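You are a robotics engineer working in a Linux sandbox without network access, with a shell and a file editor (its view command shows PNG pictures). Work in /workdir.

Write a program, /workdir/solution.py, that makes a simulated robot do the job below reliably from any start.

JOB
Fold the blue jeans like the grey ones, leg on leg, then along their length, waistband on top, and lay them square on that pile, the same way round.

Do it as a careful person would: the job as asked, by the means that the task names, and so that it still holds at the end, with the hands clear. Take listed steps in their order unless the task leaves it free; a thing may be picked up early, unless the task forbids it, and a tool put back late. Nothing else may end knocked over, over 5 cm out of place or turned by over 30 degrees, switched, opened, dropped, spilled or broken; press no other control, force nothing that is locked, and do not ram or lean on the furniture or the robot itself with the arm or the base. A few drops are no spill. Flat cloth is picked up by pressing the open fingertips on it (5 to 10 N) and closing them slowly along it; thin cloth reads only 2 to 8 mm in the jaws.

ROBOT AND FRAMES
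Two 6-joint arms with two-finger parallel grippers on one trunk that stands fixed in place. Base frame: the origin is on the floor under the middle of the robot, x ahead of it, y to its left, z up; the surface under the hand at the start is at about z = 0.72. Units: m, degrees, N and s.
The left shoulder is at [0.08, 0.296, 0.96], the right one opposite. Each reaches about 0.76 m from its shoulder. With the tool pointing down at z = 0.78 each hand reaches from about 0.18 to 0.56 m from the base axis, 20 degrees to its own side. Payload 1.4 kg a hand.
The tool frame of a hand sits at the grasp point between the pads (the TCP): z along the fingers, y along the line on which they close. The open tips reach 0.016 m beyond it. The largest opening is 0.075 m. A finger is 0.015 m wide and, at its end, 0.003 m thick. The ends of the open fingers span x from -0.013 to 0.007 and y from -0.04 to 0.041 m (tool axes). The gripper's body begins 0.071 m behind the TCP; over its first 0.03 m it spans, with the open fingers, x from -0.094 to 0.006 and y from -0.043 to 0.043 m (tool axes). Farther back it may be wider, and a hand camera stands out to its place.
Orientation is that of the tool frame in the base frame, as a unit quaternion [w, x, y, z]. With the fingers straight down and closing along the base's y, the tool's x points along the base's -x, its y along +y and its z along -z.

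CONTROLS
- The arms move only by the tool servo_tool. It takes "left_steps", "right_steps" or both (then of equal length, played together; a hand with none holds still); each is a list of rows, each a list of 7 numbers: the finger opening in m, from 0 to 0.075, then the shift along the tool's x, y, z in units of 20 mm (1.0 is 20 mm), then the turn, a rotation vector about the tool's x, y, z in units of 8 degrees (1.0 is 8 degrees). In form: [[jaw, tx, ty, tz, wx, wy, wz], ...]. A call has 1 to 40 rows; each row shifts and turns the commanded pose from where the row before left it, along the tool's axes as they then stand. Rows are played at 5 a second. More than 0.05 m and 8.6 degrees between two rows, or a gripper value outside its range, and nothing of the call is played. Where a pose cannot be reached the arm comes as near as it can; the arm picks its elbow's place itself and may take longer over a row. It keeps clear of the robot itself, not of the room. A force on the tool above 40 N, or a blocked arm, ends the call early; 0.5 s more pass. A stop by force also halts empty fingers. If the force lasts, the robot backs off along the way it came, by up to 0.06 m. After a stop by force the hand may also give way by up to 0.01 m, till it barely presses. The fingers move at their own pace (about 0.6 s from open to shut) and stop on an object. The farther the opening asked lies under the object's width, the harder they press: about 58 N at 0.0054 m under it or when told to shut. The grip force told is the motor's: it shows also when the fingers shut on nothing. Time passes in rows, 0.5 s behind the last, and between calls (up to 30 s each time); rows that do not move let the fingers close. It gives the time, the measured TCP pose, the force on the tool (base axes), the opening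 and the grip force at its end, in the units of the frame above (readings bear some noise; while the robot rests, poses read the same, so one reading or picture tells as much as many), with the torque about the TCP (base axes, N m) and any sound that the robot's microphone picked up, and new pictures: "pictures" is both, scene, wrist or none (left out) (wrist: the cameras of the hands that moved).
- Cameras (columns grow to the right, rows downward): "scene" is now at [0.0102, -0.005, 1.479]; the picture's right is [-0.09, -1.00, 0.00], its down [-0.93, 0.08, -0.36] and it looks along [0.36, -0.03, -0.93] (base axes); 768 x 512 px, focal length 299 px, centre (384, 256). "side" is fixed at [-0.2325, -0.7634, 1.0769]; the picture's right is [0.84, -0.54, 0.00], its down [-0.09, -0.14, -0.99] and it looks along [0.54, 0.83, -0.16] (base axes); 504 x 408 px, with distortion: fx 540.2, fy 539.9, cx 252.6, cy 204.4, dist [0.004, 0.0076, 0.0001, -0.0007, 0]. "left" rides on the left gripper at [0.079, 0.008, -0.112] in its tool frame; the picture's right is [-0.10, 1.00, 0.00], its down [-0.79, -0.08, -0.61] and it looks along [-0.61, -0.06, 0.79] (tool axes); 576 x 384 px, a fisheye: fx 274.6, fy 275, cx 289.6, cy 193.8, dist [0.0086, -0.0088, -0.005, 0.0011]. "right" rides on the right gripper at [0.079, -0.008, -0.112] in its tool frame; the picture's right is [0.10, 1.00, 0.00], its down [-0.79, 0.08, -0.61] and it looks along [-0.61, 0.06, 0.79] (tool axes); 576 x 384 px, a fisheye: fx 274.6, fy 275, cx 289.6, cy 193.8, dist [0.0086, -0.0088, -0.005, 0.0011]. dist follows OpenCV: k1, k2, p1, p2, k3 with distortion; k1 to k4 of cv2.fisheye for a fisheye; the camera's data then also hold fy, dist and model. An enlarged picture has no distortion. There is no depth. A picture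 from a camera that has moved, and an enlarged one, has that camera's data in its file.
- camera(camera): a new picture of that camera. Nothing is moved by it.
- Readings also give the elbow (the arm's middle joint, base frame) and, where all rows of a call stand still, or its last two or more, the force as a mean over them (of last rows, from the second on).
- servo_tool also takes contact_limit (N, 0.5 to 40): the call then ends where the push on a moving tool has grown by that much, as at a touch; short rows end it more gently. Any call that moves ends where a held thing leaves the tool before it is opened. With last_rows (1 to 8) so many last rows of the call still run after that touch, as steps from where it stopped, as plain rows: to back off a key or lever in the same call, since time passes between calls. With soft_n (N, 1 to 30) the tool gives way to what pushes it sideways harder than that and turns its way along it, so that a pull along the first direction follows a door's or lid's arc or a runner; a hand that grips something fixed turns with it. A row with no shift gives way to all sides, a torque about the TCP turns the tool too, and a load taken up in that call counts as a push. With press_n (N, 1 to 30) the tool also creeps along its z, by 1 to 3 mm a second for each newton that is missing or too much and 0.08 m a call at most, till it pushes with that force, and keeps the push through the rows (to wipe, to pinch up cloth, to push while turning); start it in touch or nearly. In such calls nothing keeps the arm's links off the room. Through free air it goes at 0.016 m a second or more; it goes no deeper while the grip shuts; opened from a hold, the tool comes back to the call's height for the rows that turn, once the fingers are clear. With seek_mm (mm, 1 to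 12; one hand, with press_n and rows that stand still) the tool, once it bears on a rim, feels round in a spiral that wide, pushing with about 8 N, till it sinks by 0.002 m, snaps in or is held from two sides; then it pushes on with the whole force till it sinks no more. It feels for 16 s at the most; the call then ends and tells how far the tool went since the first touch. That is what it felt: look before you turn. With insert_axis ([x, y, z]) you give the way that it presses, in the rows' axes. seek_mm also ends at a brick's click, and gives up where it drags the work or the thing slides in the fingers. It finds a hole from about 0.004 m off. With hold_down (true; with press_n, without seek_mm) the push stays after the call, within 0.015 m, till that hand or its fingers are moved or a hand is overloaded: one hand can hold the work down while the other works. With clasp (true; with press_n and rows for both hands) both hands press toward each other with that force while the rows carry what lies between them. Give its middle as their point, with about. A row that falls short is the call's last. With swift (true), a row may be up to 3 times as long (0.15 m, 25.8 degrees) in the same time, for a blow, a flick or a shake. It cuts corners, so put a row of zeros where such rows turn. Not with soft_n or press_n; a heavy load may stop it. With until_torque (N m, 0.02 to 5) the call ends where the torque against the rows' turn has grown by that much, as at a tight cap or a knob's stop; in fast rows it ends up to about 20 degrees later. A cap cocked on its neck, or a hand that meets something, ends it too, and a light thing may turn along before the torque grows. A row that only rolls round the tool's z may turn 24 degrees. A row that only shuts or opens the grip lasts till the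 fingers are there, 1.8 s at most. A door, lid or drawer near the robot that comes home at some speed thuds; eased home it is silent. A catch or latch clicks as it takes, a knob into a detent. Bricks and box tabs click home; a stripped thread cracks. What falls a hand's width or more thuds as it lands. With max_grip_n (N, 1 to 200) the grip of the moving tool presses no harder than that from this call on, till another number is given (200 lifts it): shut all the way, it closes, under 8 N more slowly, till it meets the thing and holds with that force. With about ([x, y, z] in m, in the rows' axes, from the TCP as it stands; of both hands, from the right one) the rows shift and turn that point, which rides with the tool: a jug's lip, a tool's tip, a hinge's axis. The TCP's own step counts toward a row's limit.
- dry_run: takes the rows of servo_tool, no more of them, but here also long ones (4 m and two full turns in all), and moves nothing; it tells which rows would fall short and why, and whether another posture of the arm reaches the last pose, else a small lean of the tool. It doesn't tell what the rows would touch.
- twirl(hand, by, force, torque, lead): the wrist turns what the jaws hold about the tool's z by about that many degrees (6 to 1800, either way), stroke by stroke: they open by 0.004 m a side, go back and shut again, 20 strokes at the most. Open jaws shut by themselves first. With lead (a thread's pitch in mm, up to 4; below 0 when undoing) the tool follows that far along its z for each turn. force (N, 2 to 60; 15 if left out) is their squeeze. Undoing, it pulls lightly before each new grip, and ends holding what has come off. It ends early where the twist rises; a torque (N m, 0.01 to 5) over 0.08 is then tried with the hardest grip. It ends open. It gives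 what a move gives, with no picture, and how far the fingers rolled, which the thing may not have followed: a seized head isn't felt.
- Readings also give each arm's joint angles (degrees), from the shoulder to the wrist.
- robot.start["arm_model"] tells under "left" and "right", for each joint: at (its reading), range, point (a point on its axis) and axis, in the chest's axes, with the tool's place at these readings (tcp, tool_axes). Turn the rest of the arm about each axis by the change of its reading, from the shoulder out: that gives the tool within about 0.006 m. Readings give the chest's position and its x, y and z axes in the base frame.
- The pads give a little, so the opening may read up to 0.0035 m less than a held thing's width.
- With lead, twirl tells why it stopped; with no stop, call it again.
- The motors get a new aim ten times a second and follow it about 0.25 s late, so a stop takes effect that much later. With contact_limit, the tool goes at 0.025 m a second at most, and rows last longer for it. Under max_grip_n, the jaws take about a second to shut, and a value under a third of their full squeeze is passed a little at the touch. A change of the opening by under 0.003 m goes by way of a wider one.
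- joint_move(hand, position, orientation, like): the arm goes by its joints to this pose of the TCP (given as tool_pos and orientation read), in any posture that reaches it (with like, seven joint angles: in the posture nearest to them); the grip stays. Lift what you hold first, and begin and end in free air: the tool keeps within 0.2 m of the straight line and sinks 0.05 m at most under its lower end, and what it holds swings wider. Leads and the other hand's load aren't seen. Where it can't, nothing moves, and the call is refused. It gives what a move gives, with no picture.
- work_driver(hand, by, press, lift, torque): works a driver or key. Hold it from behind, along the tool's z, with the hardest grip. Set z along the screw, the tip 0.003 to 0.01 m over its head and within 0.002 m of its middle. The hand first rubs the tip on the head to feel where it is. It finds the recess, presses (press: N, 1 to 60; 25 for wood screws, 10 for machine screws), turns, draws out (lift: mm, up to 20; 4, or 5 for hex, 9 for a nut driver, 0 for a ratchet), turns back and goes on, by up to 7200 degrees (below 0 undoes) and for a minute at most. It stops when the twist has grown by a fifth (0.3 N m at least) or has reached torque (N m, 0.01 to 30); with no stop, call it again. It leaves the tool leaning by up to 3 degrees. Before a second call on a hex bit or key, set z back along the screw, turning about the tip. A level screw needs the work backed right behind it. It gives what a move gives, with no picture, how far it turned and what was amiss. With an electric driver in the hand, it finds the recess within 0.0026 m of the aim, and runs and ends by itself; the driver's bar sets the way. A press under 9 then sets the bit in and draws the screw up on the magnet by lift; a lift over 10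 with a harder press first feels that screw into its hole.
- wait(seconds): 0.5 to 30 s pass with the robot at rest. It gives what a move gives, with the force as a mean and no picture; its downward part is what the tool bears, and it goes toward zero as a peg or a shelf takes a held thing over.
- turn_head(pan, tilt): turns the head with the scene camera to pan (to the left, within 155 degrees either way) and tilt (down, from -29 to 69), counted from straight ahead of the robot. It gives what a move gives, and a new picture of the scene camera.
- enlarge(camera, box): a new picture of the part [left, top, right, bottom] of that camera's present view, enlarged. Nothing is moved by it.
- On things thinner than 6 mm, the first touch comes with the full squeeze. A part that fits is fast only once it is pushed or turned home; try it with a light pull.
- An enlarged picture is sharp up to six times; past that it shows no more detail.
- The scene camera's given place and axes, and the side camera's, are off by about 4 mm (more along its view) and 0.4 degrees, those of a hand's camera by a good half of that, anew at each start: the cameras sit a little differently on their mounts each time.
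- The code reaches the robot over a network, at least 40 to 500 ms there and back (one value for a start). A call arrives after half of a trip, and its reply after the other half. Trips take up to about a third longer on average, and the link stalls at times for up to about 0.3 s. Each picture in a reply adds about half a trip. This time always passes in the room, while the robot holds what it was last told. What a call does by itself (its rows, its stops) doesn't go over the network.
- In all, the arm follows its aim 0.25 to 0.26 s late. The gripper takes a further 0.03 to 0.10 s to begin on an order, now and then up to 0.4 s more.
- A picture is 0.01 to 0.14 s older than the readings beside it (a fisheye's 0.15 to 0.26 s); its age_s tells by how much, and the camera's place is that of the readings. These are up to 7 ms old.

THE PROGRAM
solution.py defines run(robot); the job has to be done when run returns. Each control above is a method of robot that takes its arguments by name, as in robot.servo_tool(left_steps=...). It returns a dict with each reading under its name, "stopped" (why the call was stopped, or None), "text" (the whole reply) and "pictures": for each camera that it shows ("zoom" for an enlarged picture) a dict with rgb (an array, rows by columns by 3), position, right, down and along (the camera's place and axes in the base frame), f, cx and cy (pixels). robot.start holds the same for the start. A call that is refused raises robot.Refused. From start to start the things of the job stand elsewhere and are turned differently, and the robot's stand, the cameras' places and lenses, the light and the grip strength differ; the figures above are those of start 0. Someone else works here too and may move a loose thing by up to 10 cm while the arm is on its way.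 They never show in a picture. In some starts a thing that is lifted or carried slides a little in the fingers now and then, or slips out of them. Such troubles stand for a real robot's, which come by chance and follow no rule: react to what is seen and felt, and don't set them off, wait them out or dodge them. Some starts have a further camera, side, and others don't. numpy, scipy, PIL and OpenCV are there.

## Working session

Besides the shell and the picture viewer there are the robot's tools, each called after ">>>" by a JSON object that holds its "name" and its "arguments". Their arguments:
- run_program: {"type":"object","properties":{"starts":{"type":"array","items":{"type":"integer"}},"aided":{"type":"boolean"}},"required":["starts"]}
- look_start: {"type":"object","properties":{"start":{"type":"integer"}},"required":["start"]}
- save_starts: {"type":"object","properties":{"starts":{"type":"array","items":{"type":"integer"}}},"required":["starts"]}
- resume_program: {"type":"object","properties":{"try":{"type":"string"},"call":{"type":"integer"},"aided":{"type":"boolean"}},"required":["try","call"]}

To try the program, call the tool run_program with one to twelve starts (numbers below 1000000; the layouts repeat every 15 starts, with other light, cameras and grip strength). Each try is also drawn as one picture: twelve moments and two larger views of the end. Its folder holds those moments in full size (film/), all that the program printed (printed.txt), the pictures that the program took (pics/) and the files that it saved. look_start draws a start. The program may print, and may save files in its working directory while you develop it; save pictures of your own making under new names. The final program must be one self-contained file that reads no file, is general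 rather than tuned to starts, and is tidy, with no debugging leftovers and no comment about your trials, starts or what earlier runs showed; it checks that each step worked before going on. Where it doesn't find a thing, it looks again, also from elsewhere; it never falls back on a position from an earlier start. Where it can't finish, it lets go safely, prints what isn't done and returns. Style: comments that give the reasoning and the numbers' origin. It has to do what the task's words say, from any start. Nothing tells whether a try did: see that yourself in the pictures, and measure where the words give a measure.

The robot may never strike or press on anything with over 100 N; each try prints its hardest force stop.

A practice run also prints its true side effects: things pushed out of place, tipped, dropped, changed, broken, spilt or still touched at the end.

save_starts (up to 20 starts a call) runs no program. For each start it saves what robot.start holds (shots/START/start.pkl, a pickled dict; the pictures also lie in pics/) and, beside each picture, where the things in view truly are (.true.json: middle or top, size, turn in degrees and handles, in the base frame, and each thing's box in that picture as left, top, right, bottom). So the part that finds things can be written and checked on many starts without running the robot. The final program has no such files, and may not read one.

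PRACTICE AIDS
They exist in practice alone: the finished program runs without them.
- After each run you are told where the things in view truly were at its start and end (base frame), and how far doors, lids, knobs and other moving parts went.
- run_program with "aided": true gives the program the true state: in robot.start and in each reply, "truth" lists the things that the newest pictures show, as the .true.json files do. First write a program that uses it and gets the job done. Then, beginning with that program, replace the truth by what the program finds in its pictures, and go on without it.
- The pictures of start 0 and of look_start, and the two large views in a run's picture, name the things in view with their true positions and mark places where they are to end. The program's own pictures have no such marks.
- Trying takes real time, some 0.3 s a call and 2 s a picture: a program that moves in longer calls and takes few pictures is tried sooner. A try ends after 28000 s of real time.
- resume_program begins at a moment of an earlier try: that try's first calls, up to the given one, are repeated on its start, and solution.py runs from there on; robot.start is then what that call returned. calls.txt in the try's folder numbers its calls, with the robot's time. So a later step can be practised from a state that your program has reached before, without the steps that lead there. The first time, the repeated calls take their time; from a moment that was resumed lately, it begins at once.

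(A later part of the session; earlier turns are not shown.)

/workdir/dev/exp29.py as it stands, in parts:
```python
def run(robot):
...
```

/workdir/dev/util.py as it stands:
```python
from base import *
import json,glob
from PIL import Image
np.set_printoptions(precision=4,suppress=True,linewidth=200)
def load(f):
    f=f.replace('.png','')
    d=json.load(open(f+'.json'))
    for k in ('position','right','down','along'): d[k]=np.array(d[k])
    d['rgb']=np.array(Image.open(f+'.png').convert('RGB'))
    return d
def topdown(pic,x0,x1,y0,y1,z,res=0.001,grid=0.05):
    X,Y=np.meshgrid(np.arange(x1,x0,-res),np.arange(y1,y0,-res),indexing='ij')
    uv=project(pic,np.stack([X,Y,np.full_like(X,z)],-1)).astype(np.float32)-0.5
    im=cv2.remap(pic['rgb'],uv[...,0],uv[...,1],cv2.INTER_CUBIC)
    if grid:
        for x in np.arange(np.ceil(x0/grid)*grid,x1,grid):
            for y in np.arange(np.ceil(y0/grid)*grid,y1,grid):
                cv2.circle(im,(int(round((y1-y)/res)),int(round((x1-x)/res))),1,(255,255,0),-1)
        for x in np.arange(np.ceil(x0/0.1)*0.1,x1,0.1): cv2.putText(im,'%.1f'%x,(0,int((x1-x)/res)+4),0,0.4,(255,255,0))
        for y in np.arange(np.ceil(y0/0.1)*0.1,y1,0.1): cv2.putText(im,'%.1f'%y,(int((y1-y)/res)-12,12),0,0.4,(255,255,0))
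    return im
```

View /workdir/pics/m.png

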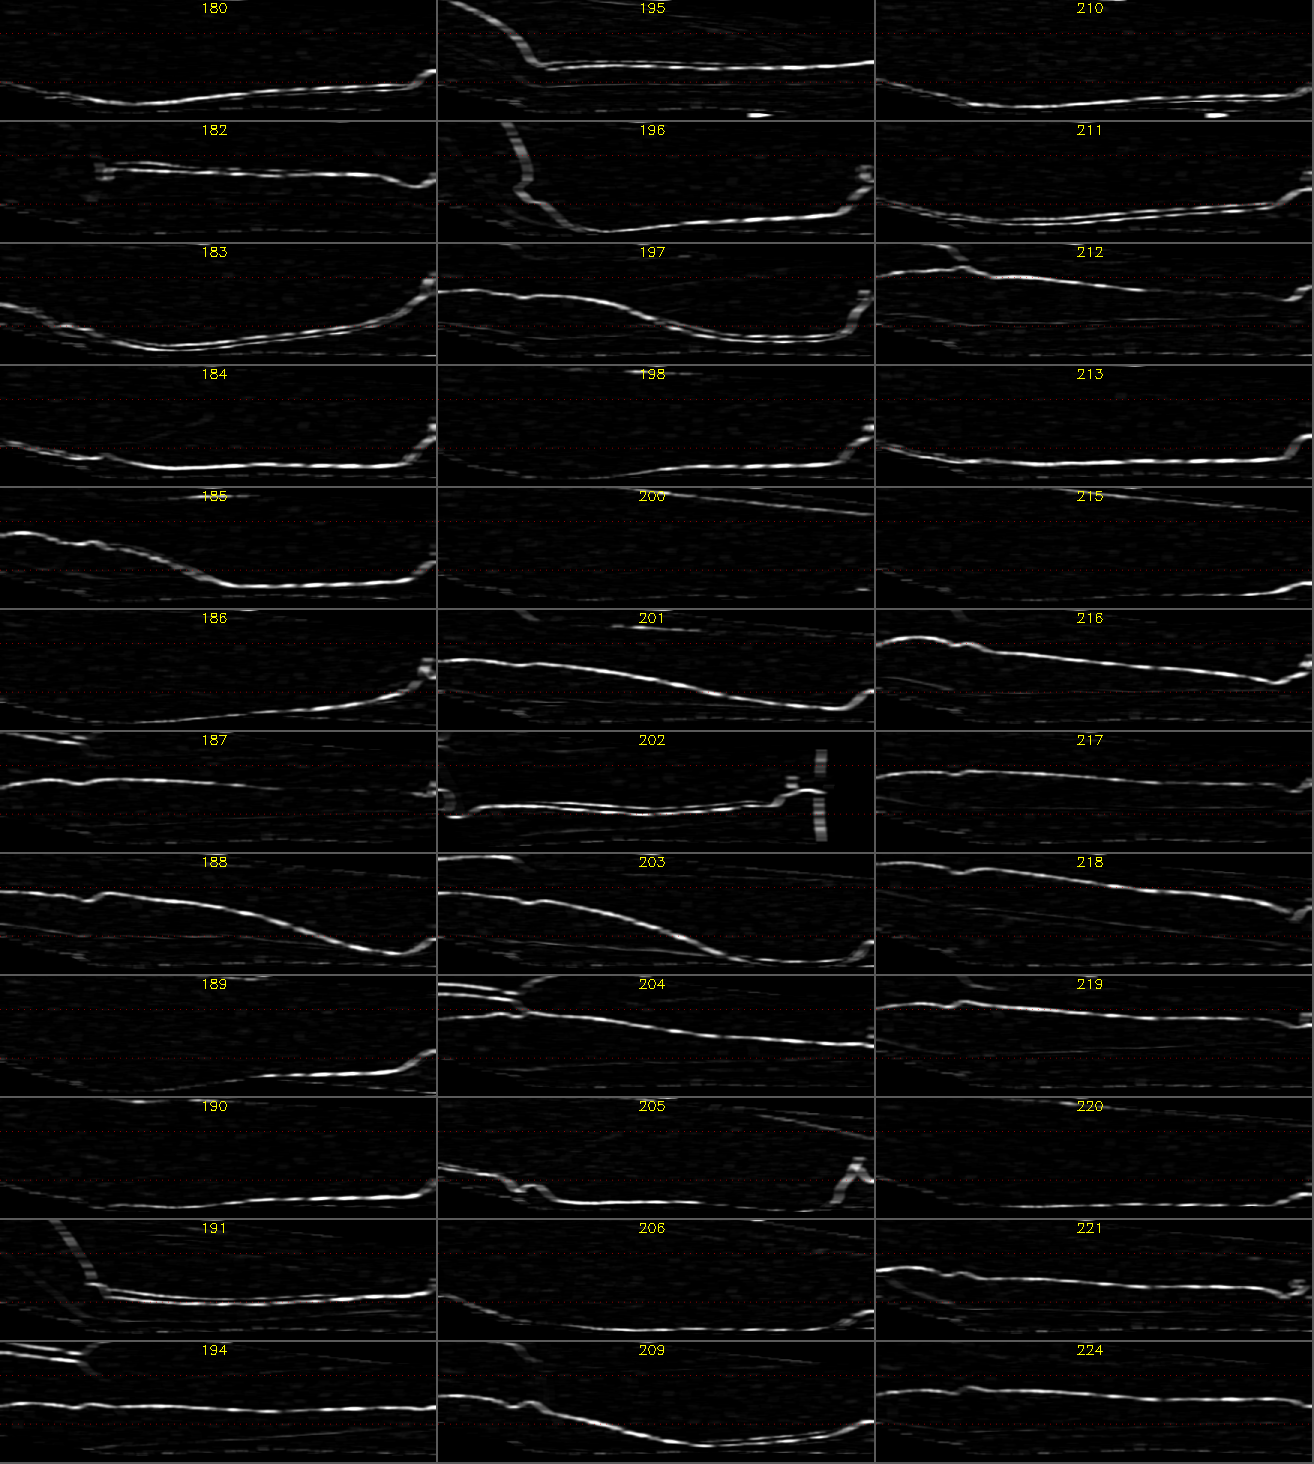

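```bash
cd /workdir/dev; f=$(ls -d ../runs/027_*|head -1); sed -n '/^def settle/,/^def find_ear\|^def turn_corner/p' $f/solution.py; sed -n '/^def run/,$p' $f/solution.py; cat ../runs/027_*/log.txt | grep -E "MISS|  w |strip" | head -80
```

```text
def settle(g, grips):
    todo = dict(grips)
    for k in range(4):
        R = {h: q.R for h, q in todo.items()}; at = {h: q.centre() + q.shift for h, q in todo.items()}
        for h, q in todo.items(): g.hand[h].jaw = q.jaw
        g.go(**{h: (at[h] + up(0.04), R[h]) for h in todo}, tag='', step=0.035 if k == 0 else 0.014)
        paths = {h: [(at[h] + up(z), R[h]) for z in (0.025, 0.014, 0.006, 0, 0, 0, 0)] for h in todo}
        r = g.play(paths, None, {h: [up(-f * q.force) for f in (0, 0, 0, 0, 0.6, 1, 1)] for h, q in todo.items()}, pictures='wrist')
        if r['stopped']:
            for q in todo.values(): q.shift += up(0.003)
            continue
        for h, q in list(todo.items()):
            seen = g.tip(h)[0] - q.centre()
            errors = [edge_ahead(r['pictures'][h], point + seen, way, 0.006, 0.05) for point, way, _ in q.edges]
            torque = float(np.dot(r[h + '_ft_torque'], np.cross(q.end, up(1))))
            trim = 12 * max(0, 0.1 - torque) if q.roll else -V['K'] * torque
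            raw = list(errors)
            if q.tries and not q.roll: errors[0] = min(errors[0], 0)
            log('  settle', h[0], raw, 'F', r[h + '_force'], 'tq %.2f trim %.1f' % (torque, q.trim), 'err', ((seen - q.shift) * 1000).round(0), 'lean %.0f' % np.degrees(np.arccos(-g.tip(h)[1][2, 2])))
            q.trim = np.clip(q.trim + trim, -7, 7)
            fix = sum(e * way for e, (_, way, _) in zip(errors, q.edges))
            q.offset = (seen + fix) * P(1, 1, 0)
            if all(abs(e) < tol for e, (_, _, tol) in zip(errors, q.edges)) and (k or abs(trim) < 1.5) or k == 3:
                del todo[h]; q.last = turned(R[h], np.cross(up(1), q.end), trim / 2)
            else: q.shift += 0.8 * fix * min(1, 0.035 / (np.linalg.norm(fix) + 1e-6))
        if not todo: break

def shut(g, grips, speed=0.006):
    n = int(np.ceil(max(q.jaw for q in grips.values()) / speed))
    u = np.r_[np.arange(1, n + 1) / n, 1, 1]
    paths = {h: [(q.centre(a) + q.shift + up(0.0003 * (k % 2)), q.last) for k, a in enumerate(u)] for h, q in grips.items()}
    g.play(paths, {h: list(q.jaw * (1 - u)) for h, q in grips.items()}, {h: [up(-q.squeeze)] * len(u) for h, q in grips.items()}, pictures='wrist')
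    for h, q in grips.items(): q.held = paths[h][-1][0]

def pinch(g, grips):
    g.unpark(list(grips))
    todo = dict(grips)
    for attempt in range(4):
        settle(g, todo); shut(g, todo)
        w = [g.last[h + '_gripper_width'] for h in todo]; F = [g.last[h + '_force'][2] for h in todo]
        for h in todo: g.hand[h].jaw = 0
        g.go(**{h: (q.held + up(0.02), q.last) for h, q in todo.items()}, step=0.008, rest=1, tag='')
        log('  w', list(todo), w, F, [g.last[h + '_gripper_width'] for h in todo], [g.last[h + '_grip_force'] for h in todo])
        todo = {h: q for h, q in todo.items() if g.last[h + '_gripper_width'] < q.least}
        if not todo: return
        log('  MISS', list(todo))
        g.still(list(todo), [0.02, 0.04], tag='')
        for h, q in todo.items():
            q.force += 1; q.tries += 1
            if not q.roll: q.squeeze += 1; q.hold = q.hold - 0.003 * q.edges[0][1]
            if attempt >= 1: q.least = min(q.least, max(0.002, 0.7 * q.least))
    raise Again('no grip')

def let_go(g):
    g.still(HANDS, [0.05] * 4, tag='')
    g.go(**{h: (P(*g.hand[h].aim[0][:2], max(g.hand[h].aim[0][2], 0.86)), g.hand[h].aim[1]) for h in HANDS}, tag='')

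def release(g, goals, ahead, gap, nudge, rise=0.003):
    """open a little and push ahead, which rolls the turned-back edge out"""
    n = max(1, int(np.ceil(nudge / 0.012)))
    steps = [(0.0005, 0), (0.001, 0), (0.0015, 0)] + [(nudge * (i + 1) / n, rise * (i + 1) / n) for i in range(n)] + [(nudge + 0.004, z) for z in (0.015, 0.04, 0.07)]
    paths = {h: [(p + ahead * a + up(z), R) for a, z in steps] for h, (p, R) in goals.items()}
    g.play(paths, {h: [gap / 2] + [gap] * (len(steps) - 2) + [max(gap, 0.05)] for h in goals})

def fold_legs(g, sh):
    edge = lambda s: sh.across(sh.s0 + s)[1] - sh.mid
    spot = lambda s, t, z=0.003: sh.at(sh.s0 + s, sh.mid + t, z)
    yaw = sh.head + 90; jaw = V['jaw']
    grips = {}; S = {}; T = {}
    for h, sign, gap in (('left', -1, V['sl']), ('right', 1, V['sr'])):
        t = edge(0.02 if sign < 0 else sh.length - 0.025) - 0.025
        end = sh.along(sh.mid + t)[int(sign > 0)] - sh.s0
        s = end - sign * gap
        y = yaw + (np.degrees(np.arctan2(edge(s + 0.02) - edge(s - 0.02), 0.04)) if sign < 0 else 0)
        out = heading(y - sign * 90); e = edge(s - 0.01 * (sign > 0))
        edges = [(spot(s, e, V['ez'] if sign < 0 else 0.003), heading(y), 0.004), (spot(end, t), sign * sh.S, 0.008)]
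        grips[h] = Grip(spot(s, e) - heading(y) * V['inset'] - out * jaw / 2, out, lambda p, rolled, h=h, y=y: rolled(reach(g, h, p, tool_axes(y, 20, y), y, 24)[0]),
                        edges, jaw, force=5, least=V['least'])
        S[h], T[h] = s - sign * jaw / 2, e - V['inset']
    pinch(g, grips)
    log('  off', grips['left'].offset, grips['right'].offset)
    J = lambda h, t, z, pull: spot(S[h] - SIDE[h] * pull, t, z) + grips[h].offset
    land = {'left': T['left'] - V['dl'], 'right': T['right'] - V['dr']}
    end = {h: reach(g, h, J(h, -land[h] - V['adv'], 0.01, 0), tool_axes(y, V['lm'], -90 * SIDE[h]), 0)[0] for h, y in (('left', yaw - V['YL']), ('right', yaw + V['YR']))}
    R0 = {h: g.hand[h].aim[1] for h in HANDS}
    Rm = lambda h, u: blend((0, R0[h]), (0, end[h]), min(1, u * 1.3))[1]
    pl, pr = V['pl'], V['pr']
    L = [(J('left', T['left'] - 0.02, 0.05, 0.01), Rm('left', 0))]; R = [(J('right', T['right'] - 0.022, 0.06, pr), Rm('right', 0))]
    ts = [(0.7, 0.115), (0.36, 0.135), (0.0, 0.125), (-0.35, 0.105), (-0.65, 0.075), (-0.9, 0.045)]
    for k, (th, (t, z)) in enumerate(zip([45, 70, 92, 110, 130, 152], ts)):
        c, s = np.cos(np.radians(th)), np.sin(np.radians(th)); u = (k + 1) / 6
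        rl = T['left'] - 0.012 - (V['dl'] - 0.012) * u
        L.append((J('left', rl * c, 0.003 + 0.95 * rl * s, pl), Rm('left', u)))
        R.append((J('right', t * (T['right'] * 0.87 if t > 0 else land['right']), z * V['hr'], pr), Rm('right', u)))
    g.go(left=L + [(J('left', -land['left'], V['z'], pl), end['left'])], right=R + [(J('right', -land['right'], V['z'], pr), end['right'])], tag='down', step=0.025, rest=1)
    g.go(**{h: (J(h, -land[h], V['z'], V['pull']), end[h]) for h in HANDS}, tag='tight', step=0.008, rest=1)
    goal = {h: (J(h, -land[h] - V['adv'], V['z'], V['pull']), end[h]) for h in HANDS}
    g.go(**goal, tag='adv', step=0.008, rest=1)
    goal = {h: (J(h, -land[h] - V['adv'], 0.012, 0), end[h]) for h in HANDS}
    g.go(**goal, tag='', step=0.008)
    release(g, goal, -sh.T, 0.04, 0)

def flap_of(zoom, sh):
    """for each hand's part of the leg: where to start the stroke, or nothing"""
    ss = sh.s0 + np.arange(0.20, 0.62, 0.001); tt = np.arange(0.0, 0.12, 0.001)
    near, far = (np.polyval(np.polyfit(ss[::20], e, 1), ss) for e in np.transpose([sh.across(s) for s in ss[::20]]))
    pts = ss[:, None, None] * sh.S + (near[:, None] + tt)[..., None] * sh.T + up(TABLE + 0.008)
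    light = sample(zoom, np.log(zoom['rgb'][..., 2].astype(np.float32) + 5), pts)
    light = np.nan_to_num(light, nan=np.nanmedian(light))
    dark = cv2.GaussianBlur(light, (0, 0), sigmaX=4, sigmaY=6) - cv2.GaussianBlur(light, (0, 0), sigmaX=1, sigmaY=6)
    dark[(tt < 0.022) | (tt > (far - near)[:, None] - 0.05)] = 0
    spots = {}
    for h, k in (('left', 70), ('right', 340)):
        part = dark[k - 60:k + 60]
        strength, inside = np.median(part.max(1)), np.median(tt[part.argmax(1)])
        log('  flap', h, strength, inside)
        if strength > 0.06: spots[h] = sh.at(ss[k], min(near[k] + 2 * inside + V['fm'], far[k] - 0.02), 0.005)
    return spots

def spread(g, spots, way):
    roll = V['sroll']; n = 6; along = way * np.cos(np.radians(roll)) + up(np.sin(np.radians(roll)))
    R = {h: reach(g, h, p + way * 0.03, tool_axes(bearing(-way) - 90 * SIDE[h], roll, bearing(way)), -90 * SIDE[h])[0] for h, p in spots.items()}
    g.unpark(list(spots))
    g.go(**{h: (p + up(0.045), R[h]) for h, p in spots.items()}, jaw=0.005, tag='')
    gaps = [0.005] * 5 + list(np.linspace(0.005, 0.075, n + 1)[1:]) + [0.075] * 4
    lift = [0.025, 0.012, 0.004, 0, 0] + [0] * (n + 1) + [0.008, 0.025, 0.045]
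    paths = {h: [(p + along * gap / 2 + up(z), R[h]) for gap, z in zip(gaps, lift)] for h, p in spots.items()}
    push = [0, 0, 0, 0.5] + [1] * (n + 2) + [0] * 3
    g.play(paths, {h: gaps for h in spots}, {h: [up(-f * V['sforce']) for f in push] for h in spots}, pictures='wrist')

def end_grip(g, h, sh, t, sign, depth, jaw, roll, least, R=None):
    end = sh.S * sign; yaw = sh.head + 90
    edge = sh.at(sh.along(t)[int(sign > 0)], t, 0.003)
    return Grip(edge - end * depth, end, lambda p, rolled: reach(g, h, p, rolled(tool_axes(yaw) if R is None else R), yaw if R is None else None)[0], [(edge, end, 0.005)], jaw, roll, 4, V['sq'], least)

def swing(g, h, start, goal, yaw, hover):
    d = goal - start; r = np.linalg.norm(d[:2]) / 2; ahead = bearing(d)
    way = []
    for a, z in [(0.1, 0.3), (0.4, 0.65), (0.8, 0.88), (1.2, 0.85), (1.55, 0.62), (1.8, 0.35), (2.0, 0.0)]:
        p = start + d * a / 2 + up(max(z * r, hover) if a > 1 else z * r)
        way.append(pose(g, h, p, tilt(tool_axes(yaw), 15 * (1 - a), ahead), toward=ahead if a > 1 and h == 'left' else None, most=50))
    return way

def fold_hems(g, sh, shorten):
    q = end_grip(g, 'right', sh, sh.across(sh.s1 - 0.03).mean(), 1, V['dh'], 0.055, V['rh'], 0.003)
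    pinch(g, {'right': q})
    goal = q.held - sh.S * 2 * (shorten - V['dh'] + 0.018) + up(V['zh'])
    way = swing(g, 'right', q.held, goal, sh.head + 90, 0)
    g.go(right=way, step=0.025, tag='hems', rest=1)
    release(g, {'right': way[-1]}, -sh.S, V['oh'], V['nh'])

def legs_shape(mask, head):
    sh = Shape(mask, head)
    for _ in range(2):
        ss = sh.s1 - np.linspace(0.03, 0.28, 16)
        sh = Shape(mask, sh.head + np.degrees(np.polyfit(ss, [sh.across(s)[0] for s in ss], 1)[0]))
    return sh

def canted(yaw, cant): return tool_axes(yaw, cant, yaw + 180)

def carry_plan(g, end, head, pile):
    """(degrees that the wrist falls short, half turn of the hand or none)"""
    S = heading(head); plans = []
    for flip in (0, 180):
        take = reach(g, 'right', end - S * 0.04 + up(0.01), turned(canted(head + 90 + flip, V['cant'] * flip / 180), heading(head + 90), V['rc']), most=24)[1]
        lay = reach(g, 'right', pile.centre - heading(pile.head) * pile.length / 2 + up(0.98), tool_axes(pile.head + 90 + flip), pile.head, elbow=42)[1]
        plans.append((max(take, lay), flip))
    return min(plans)

def fold_length(g, sh, pile):
    length = 2 * pile.length + 0.005
    t = sh.across(sh.s0 + 0.025).mean(); back = V['back']
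    near_edge = lambda sh: np.median([sh.across(s)[0] for s in sh.s1 - np.linspace(0.03, 0.28, 9)])
    side = t - near_edge(sh) + V['tw']
    q = end_grip(g, 'left', sh, t, -1, V['dw'], V['jw'], V['rw'], 0.004)
    pinch(g, {'left': q})
    pulled = 0; legs = sh
    def pull(d):
        p = q.held - sh.S * (pulled + d + 0.01) + sh.T * (d > 0.1) * d * V['ob'] + up(0.02)
        g.go(left=pose(g, 'left', p, q.last, toward=sh.head + 180, most=50), step=0.02, tag='pull', rest=1)
        return pulled + d, legs_shape(look(g, hands=['right'], tag='pulled').blue, legs.head)
    hem = sh.at(sh.s1, sh.across(sh.s1 - 0.03).mean())
    beside = (pile.points - hem) @ sh.T
    gap = ((pile.points - hem) @ sh.S)[(beside > -0.03) & (beside < 0.075)].min(initial=1)
    log('  gap %.3f' % gap)
    if gap < 0.065: pulled, legs = pull(0.08 - gap)
    for attempt in range(4):
        extra = legs.s1 - sh.at(sh.s0 - pulled, t) @ legs.S - length
        log('  extra %.3f head %.1f' % (extra, legs.head))
        if extra < 0.07: break
        if attempt == 3: raise Again('hems')
        fold_hems(g, legs, sh.length - length)
        legs = legs_shape(look(g, hands=['right'], tag='hems').blue, legs.head)
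    def landing(legs):
        near = near_edge(legs)
        return legs.at(legs.along(near + 0.09)[1] - back, near + side, 0.025)
    goal = landing(legs); yaw = legs.head + 90; plans = []
    for d in np.arange(0, 0.36 - pulled, 0.025):
        p = goal - legs.S * d
        if reach(g, 'left', p + legs.S * V['nw'], tool_axes(yaw), legs.head, 26, 50)[1]: continue
        plans.append((max(carry_plan(g, p + legs.S * back - legs.T * 0.025 - up(0.025), legs.head, pile)[0], V['short']), d))
        if plans[-1][0] <= V['short']: break
    d = min(plans)[1] if plans else 0.36 - pulled
    log('  pull %.3f' % d, str(np.round(plans, 2).tolist()))
    if d: pulled, legs = pull(d)
    goal = landing(legs); yaw = legs.head + 90
    log('  side %.3f' % side, 'goal', goal, 'head %.1f' % legs.head)
    way = swing(g, 'left', g.hand['left'].aim[0] - up(0.02), goal, yaw, 0.02)
    goal = pose(g, 'left', goal, tilt(tool_axes(yaw), V['lw'], legs.head), toward=legs.head, most=50)
    g.go(left=way + [goal], step=0.025, tag='waist', rest=2, opts=dict(pictures='both'))
    release(g, {'left': goal}, legs.S, V['ow'], V['nw'])

def carry(g, sh, pile):
    near, far = np.median([sh.across(s) for s in sh.s0 + sh.length * np.linspace(0.15, 0.6, 9)], axis=0)
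    middle = (near + far) / 2; t = middle - V['tc']
    depth = V['dc']; size = sh.along(t)[1] - sh.s0; hang = size - depth
    short, flip = carry_plan(g, sh.at(sh.s0 + size, t), sh.head, pile)
    yaw = sh.head + 90 + flip
    log('  near far', near, far, 'end', sh.across(sh.s1 - 0.03), 't', t, 'short', short, 'flip', flip)
    q = end_grip(g, 'right', sh, t, 1, depth, 0.075, V['rc'], 0.007, canted(yaw, V['cant'] * flip / 180))
    pinch(g, {'right': q})
    p0 = q.held; cant = np.degrees(np.arcsin(q.last[2, 0])); arm = g.hand['right'].arm
    log('  cant', cant, 'q', g.last['right_joint angles'])
    held = lambda p, yaw, lean, toward=None: pose(g, 'right', p, tilt(tool_axes(yaw), lean, yaw + 90 + flip), toward=toward, elbow=43)
    way = [held(p0 - sh.S * a * hang + up(z), yaw, 15, sh.head + 180 if flip else None) for a, z in [(0.05, 0.04), (0.2, 0.55 * hang), (0.25, hang), (0.1, hang + 0.05)]]
    g.go(right=way, step=0.022, tag='lift', opts=dict(pictures='both'))
    D = heading(pile.head); top = 0.054; comb = V['comb']
    final = pile.centre + D * (size / 2 - depth + V['fo']) - heading(pile.head + 90) * V['tc'] + up(TABLE + top)
    steps = [(1.0, 1.15), (0.98, 0.97 - comb * 2), (0.7, 0.85), (0.42, 0.62), (0.18, 0.33), (0, 0)]
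    down = [held(final - D * a * (hang + comb) + up(z * hang + 0.012), pile.head + 90 + flip, 0, pile.head) for a, z in steps]
    polar = lambda p, R: P(np.linalg.norm((p - BASE['right'])[:2]), arm.azimuth(p), p[2], split(R, arm.azimuth(p))[0])
    a, b = polar(*way[-1]), polar(*down[0]); over = []
    for u in np.linspace(0, 1, 7)[1:-1]:
        r, az, z, y = a + (b - a) * u
        over.append(held(BASE['right'] + heading(az) * min(r, 0.36 + (a[0] - 0.36) * (1 - u) ** 3) + up(z + (b[2] - z) * u), y, 15 * (1 - u)))
    g.go(right=over + down[:1], step=0.022, turn=6, tag='over', rest=5, opts=dict(pictures='both'))
    g.go(right=down[1:], step=0.02, tag='laid', rest=1, opts=dict(pictures='both'))
    p, R = down[-1]
    g.play({'right': [(p + D * a + up(z), R) for a, z in [(0.005, 0), (0.012, 0), (0.02, 0), (0.028, 0.002), (0.032, 0.01), (0.034, 0.035), (0.034, 0.07), (0.034, 0.10)]]}, {'right': [0.015, 0.03, 0.045, 0.06, 0.075, 0.075, 0.075, 0.075]})

class Pile:
    def __init__(self, v):
        m, face, b = find_pile(v.pic, v.blue, v.wood)
        self.points = np.stack([GX[face], GY[face], 0 * GX[face]], -1)
        c, wh, a = cv2.minAreaRect(self.points[:, :2].astype(np.float32))
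        self.centre, self.length = P(*c, 0), max(wh) + 0.022
        head = (a + 90 * (wh[0] < wh[1]) + 90) % 180 - 90
        d = np.stack([GX, GY, 0 * GX], -1) - self.centre
        along, across = d @ heading(head), d @ heading(head + 90)
        ends = [np.percentile(b[(np.abs(sign * along - (max(wh) / 2 - 0.022)) < 0.016) & (np.abs(across) < 0.04)], 25) for sign in (1, -1)]
        self.ends = ends
        self.head = head if ends[0] < ends[1] else head - 180
KEY={299.4:0,389.9:1,339.0:3,286.1:4,315.2:5,391.1:6,321.4:7,393.7:8,315.8:9,352.1:10,369.4:11,383.8:12,311.7:13,368.5:14}
def run(robot):
    import warnings; warnings.simplefilter('ignore')
    g=Rig(robot)
    k=KEY.get(round(robot.start['pictures']['scene']['f'],1),2)
    V.update(K=12,sl=0.08,sr=0.036,jaw=0.05,inset=0.010,ez=0.006,least=0.0028,dl=0.06,dr=0.05,adv=0.018,z=0.02,YL=45,YR=45,lm=20,pl=0.005,pr=-0.04,pull=0.013,hr=0.85,
             fm=0.018,sroll=12,sforce=3,dh=0.035,zh=0.012,oh=0.03,nh=0.03,rh=12,sq=2.5,
             dw=0.05,jw=0.07,rw=13,back=0.028,tw=-0.015,lw=-5,cant=0,short=8,ob=0.14,ow=0.04,nw=0.02,tc=0.008,dc=0.058,rc=20,comb=0.0,fo=0.015)
    V.update({0:dict(comb=0.04),3:dict(comb=0.04),5:dict(comb=0.04,rw=18),7:dict(comb=0.04,lw=10),9:dict(ob=0.25),10:dict(tw=0),11:dict(comb=0.04),13:dict(tc=0,lw=10),14:dict(cant=10),1:dict(ob=0)}.get(k,{}))
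    robot.turn_head(pan=-5,tilt=60)
    v=look(g,False,'flat'); sh=flat_shape(v.blue); pile=Pile(v); log('pile',pile.centre,pile.head,pile.length,pile.ends)
    try:
        log('legs'); fold_legs(g,sh)
        for i in range(3):
            v=look(g,tag='legs'); sh=strip_shape(v.blue,sh.head)
            log('strip',round(sh.length,3),round(sh.area,4),round(sh.head,1),[np.ptp(sh.across(sh.s0+s)) for s in (0.03,0.1,0.2,0.3,0.45,0.68)])
            spots=flap_of(v.zoom,sh)
            if not spots or i==2: break
            spread(g,spots,-sh.T)
        fold_length(g,sh,pile)
        v=look(g,tag='waist'); sh=strip_shape(v.blue,sh.head,0.15,0.85)
        log('carry',round(sh.length,3),round(sh.area,4),round(np.ptp(sh.t),3),round(sh.head,1)); carry(g,sh,pile)
    except Again as e: log('GAVE UP',e); let_go(g)
    look(g,tag='end')
def run(robot):
    import warnings; warnings.simplefilter('ignore')
    g=Rig(robot)
    k=KEY.get(round(robot.start['pictures']['scene']['f'],1),2)
    V.update(K=12,sl=0.08,sr=0.036,jaw=0.05,inset=0.010,ez=0.006,least=0.0028,dl=0.06,dr=0.05,adv=0.018,z=0.02,YL=45,YR=45,lm=20,pl=0.005,pr=-0.04,pull=0.013,hr=0.85,
             fm=0.018,sroll=12,sforce=3,dh=0.035,zh=0.012,oh=0.03,nh=0.03,rh=12,sq=2.5,
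             dw=0.05,jw=0.07,rw=13,back=0.028,tw=-0.015,lw=-5,cant=0,short=8,ob=0.14,ow=0.04,nw=0.02,tc=0.008,dc=0.058,rc=20,comb=0.0,fo=0.015)
    V.update({0:dict(comb=0.04),3:dict(comb=0.04),5:dict(comb=0.04,rw=18),7:dict(comb=0.04,lw=10),9:dict(ob=0.25),10:dict(tw=0),11:dict(comb=0.04),13:dict(tc=0,lw=10),14:dict(cant=10),1:dict(ob=0)}.get(k,{}))
    robot.turn_head(pan=-5,tilt=60)
    v=look(g,False,'flat'); sh=flat_shape(v.blue); pile=Pile(v); log('pile',pile.centre,pile.head,pile.length,pile.ends)
    try:
        log('legs'); fold_legs(g,sh)
        for i in range(3):
            v=look(g,tag='legs'); sh=strip_shape(v.blue,sh.head)
            log('strip',round(sh.length,3),round(sh.area,4),round(sh.head,1),[np.ptp(sh.across(sh.s0+s)) for s in (0.03,0.1,0.2,0.3,0.45,0.68)])
            spots=flap_of(v.zoom,sh)
            if not spots or i==2: break
            spread(g,spots,-sh.T)
        fold_length(g,sh,pile)
        v=look(g,tag='waist'); sh=strip_shape(v.blue,sh.head,0.15,0.85)
        log('carry',round(sh.length,3),round(sh.area,4),round(np.ptp(sh.t),3),round(sh.head,1)); carry(g,sh,pile)
    except Again as e: log('GAVE UP',e); let_go(g)
    look(g,tag='end')
  w ['left', 'right'] [0.0084 0.0038] [8.1 9.7] [0.0033 0.0038] [58.4 58.2]
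strip 0.72 0.1094 -94.6 [0.1352 0.1561 0.1819 0.17   0.1422 0.1262]
  w ['left'] [0.0062] [4.2] [0.0062] [14.3]
  w ['right'] [0.0048] [7.7] [0.0046] [58.1]
  w ['right'] [0.0145] [12.4] [0.0139] [53.7]
  w ['left', 'right'] [0.0015 0.0077] [6.4 9.8] [0.     0.0044] [39.1  8.2]
  MISS ['left']
  w ['left'] [0.0044] [8.6] [0.0042] [51.3]
strip 0.726 0.1042 -96.3 [0.113  0.1415 0.1601 0.1664 0.1388 0.1245]
strip 0.726 0.106 -96.5 [0.1131 0.1423 0.157  0.1671 0.1507 0.1267]
strip 0.725 0.1079 -96.4 [0.1131 0.141  0.1573 0.1711 0.1535 0.1265]
  w ['left'] [0.0085] [4.6] [0.0084] [51.]
  w ['right'] [0.0055] [5.7] [0.0055] [12.6]
  w ['right'] [0.064] [4.] [0.0141] [48.7]
  w ['left', 'right'] [0.0029 0.0043] [9.  9.5] [0.0027 0.0042] [ 6.2 56.8]
  MISS ['left']
  w ['left'] [0.0042] [10.1] [0.004] [57.]
strip 0.721 0.1089 -95.7 [0.141  0.1551 0.1808 0.1649 0.1443 0.1267]
strip 0.723 0.109 -96.4 [0.143  0.1551 0.175  0.1664 0.1447 0.1269]
strip 0.723 0.1086 -97.2 [0.1435 0.1539 0.1733 0.1654 0.1441 0.127 ]
  w ['left'] [0.0053] [3.9] [0.0053] [57.]
  w ['right'] [0.0046] [7.8] [0.0045] [13.7]
  w ['right'] [0.0141] [16.2] [0.0141] [47.9]
  w ['left', 'right'] [0.0068 0.0049] [7.9 6.5] [0.0066 0.0049] [15.5  7.8]
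strip 0.724 0.1108 -94.5 [0.149  0.1565 0.172  0.1679 0.1465 0.1222]
strip 0.723 0.1121 -94.8 [0.1123 0.1788 0.1846 0.1661 0.1447 0.1224]
  w ['left'] [0.0116] [4.] [0.0115] [56.2]
  w ['right'] [0.0074] [7.5] [0.0068] [20.9]
  w ['right'] [0.0097] [8.2] [0.0094] [55.4]
  w ['left', 'right'] [0.0018 0.0064] [ 6.6 10. ] [0.0018 0.0056] [52.3  5.9]
  MISS ['left']
  w ['left'] [0.0063] [6.7] [0.0058] [5.2]
strip 0.715 0.111 -94.3 [0.1604 0.1627 0.1803 0.1705 0.1384 0.1325]
  w ['left'] [0.0103] [5.7] [0.0091] [44.4]
  w ['right'] [0.0058] [5.7] [0.0056] [7.4]
  w ['right'] [0.0141] [17.2] [0.014] [46.9]
  w ['left', 'right'] [0.0048 0.0047] [6.1 8.5] [0.0031 0.0046] [54.1 10.4]
strip 0.726 0.1111 -94.2 [0.1404 0.1587 0.1856 0.1704 0.1403 0.1244]
  w ['left'] [0.0059] [10.8] [0.0052] [54.]
  w ['right'] [0.0063] [3.2] [0.0061] [11.1]
  w ['right'] [0.0141] [8.7] [0.0142] [52.5]
  w ['left', 'right'] [0.0028 0.0065] [7.3 9.8] [0.0028 0.0028] [ 5.5 57.5]
strip 0.717 0.1267 -95.0 [0.1583 0.1948 0.2167 0.1968 0.1643 0.1373]
strip 0.715 0.1261 -95.3 [0.1566 0.1947 0.2143 0.1958 0.1645 0.1388]
strip 0.713 0.1259 -94.8 [0.1565 0.193  0.2125 0.1967 0.1647 0.139 ]
  w ['left'] [0.0108] [6.4] [0.0107] [53.5]
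  w ['right'] [0.0046] [1.8] [0.0046] [40.7]
  w ['right'] [0.01] [11.2] [0.0092] [52.4]
  w ['left', 'right'] [0.005  0.0049] [ 7.6 10.5] [0.0029 0.0048] [60.   7.7]
strip 0.728 0.1141 -93.2 [0.1442 0.166  0.1894 0.1783 0.1422 0.1242]
  w ['left'] [0.0064] [2.9] [0.0063] [10.9]
  w ['right'] [0.0062] [9.] [0.0046] [59.6]
  w ['right'] [0.0139] [8.9] [0.014] [51.6]
  w ['left', 'right'] [0.007  0.0021] [9.3 8.7] [0.0062 0.0021] [ 7.  50.9]
  MISS ['right']
  w ['right'] [0.0067] [8.1] [0.0039] [50.7]
strip 0.717 0.1078 -95.0 [0.1308 0.1529 0.1747 0.1626 0.1447 0.1244]
strip 0.716 0.1077 -95.7 [0.1307 0.1527 0.1746 0.1616 0.1451 0.1252]
strip 0.714 0.1073 -96.1 [0.1312 0.1524 0.1726 0.1628 0.1447 0.1238]
  w ['left'] [0.0076] [7.7] [0.0063] [7.]
  w ['right'] [0.0074] [8.4] [0.0019] [50.5]
  MISS ['right']
  w ['right'] [0.007] [10.5] [0.0023] [51.]
  MISS ['right']
  w ['right'] [0.0066] [8.9] [0.0027] [51.1]
  w ['right'] [0.0176] [18.3] [0.017] [49.4]
  w ['left', 'right'] [0.0027 0.0065] [5.7 7.5] [0.0026 0.0034] [ 5.7 51.6]
  MISS ['left']
  w ['left'] [0.0062] [7.6] [0.0038] [52.]
strip 0.713 0.1121 -94.5 [0.1527 0.1699 0.1805 0.1745 0.1386 0.1282]
strip 0.713 0.1136 -94.5 [0.1565 0.1708 0.1837 0.1803 0.1387 0.1253]
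strip 0.704 0.1172 -92.8 [0.1584 0.182  0.2021 0.1941 0.142  0.1263]
  w ['left'] [0.0059] [9.3] [0.0052] [52.2]
  w ['right'] [0.004] [8.4] [0.004] [52.]
  w ['right'] [0.0118] [11.3] [0.0119] [49.9]
  w ['left', 'right'] [0.0037 0.009 ] [10.3  5.9] [0.0037 0.0089] [53.4 14. ]
strip 0.715 0.1091 -95.2 [0.1584 0.159  0.1667 0.1641 0.1406 0.1293]
strip 0.713 0.1106 -94.4 [0.1588 0.1705 0.1781 0.1643 0.1392 0.1302]
strip 0.712 0.1112 -93.4 [0.1602 0.1742 0.1842 0.1643 0.1403 0.1302]
  w ['left'] [0.0074] [4.7] [0.0061] [5.8]
```

```bash
cd /workdir/dev; python3 - <<'E'
import subprocess
from PIL import Image
subprocess.run('python3 stages.py 027 0.002 all 0 1 2',shell=True)
E
```

```text
(no output)
```

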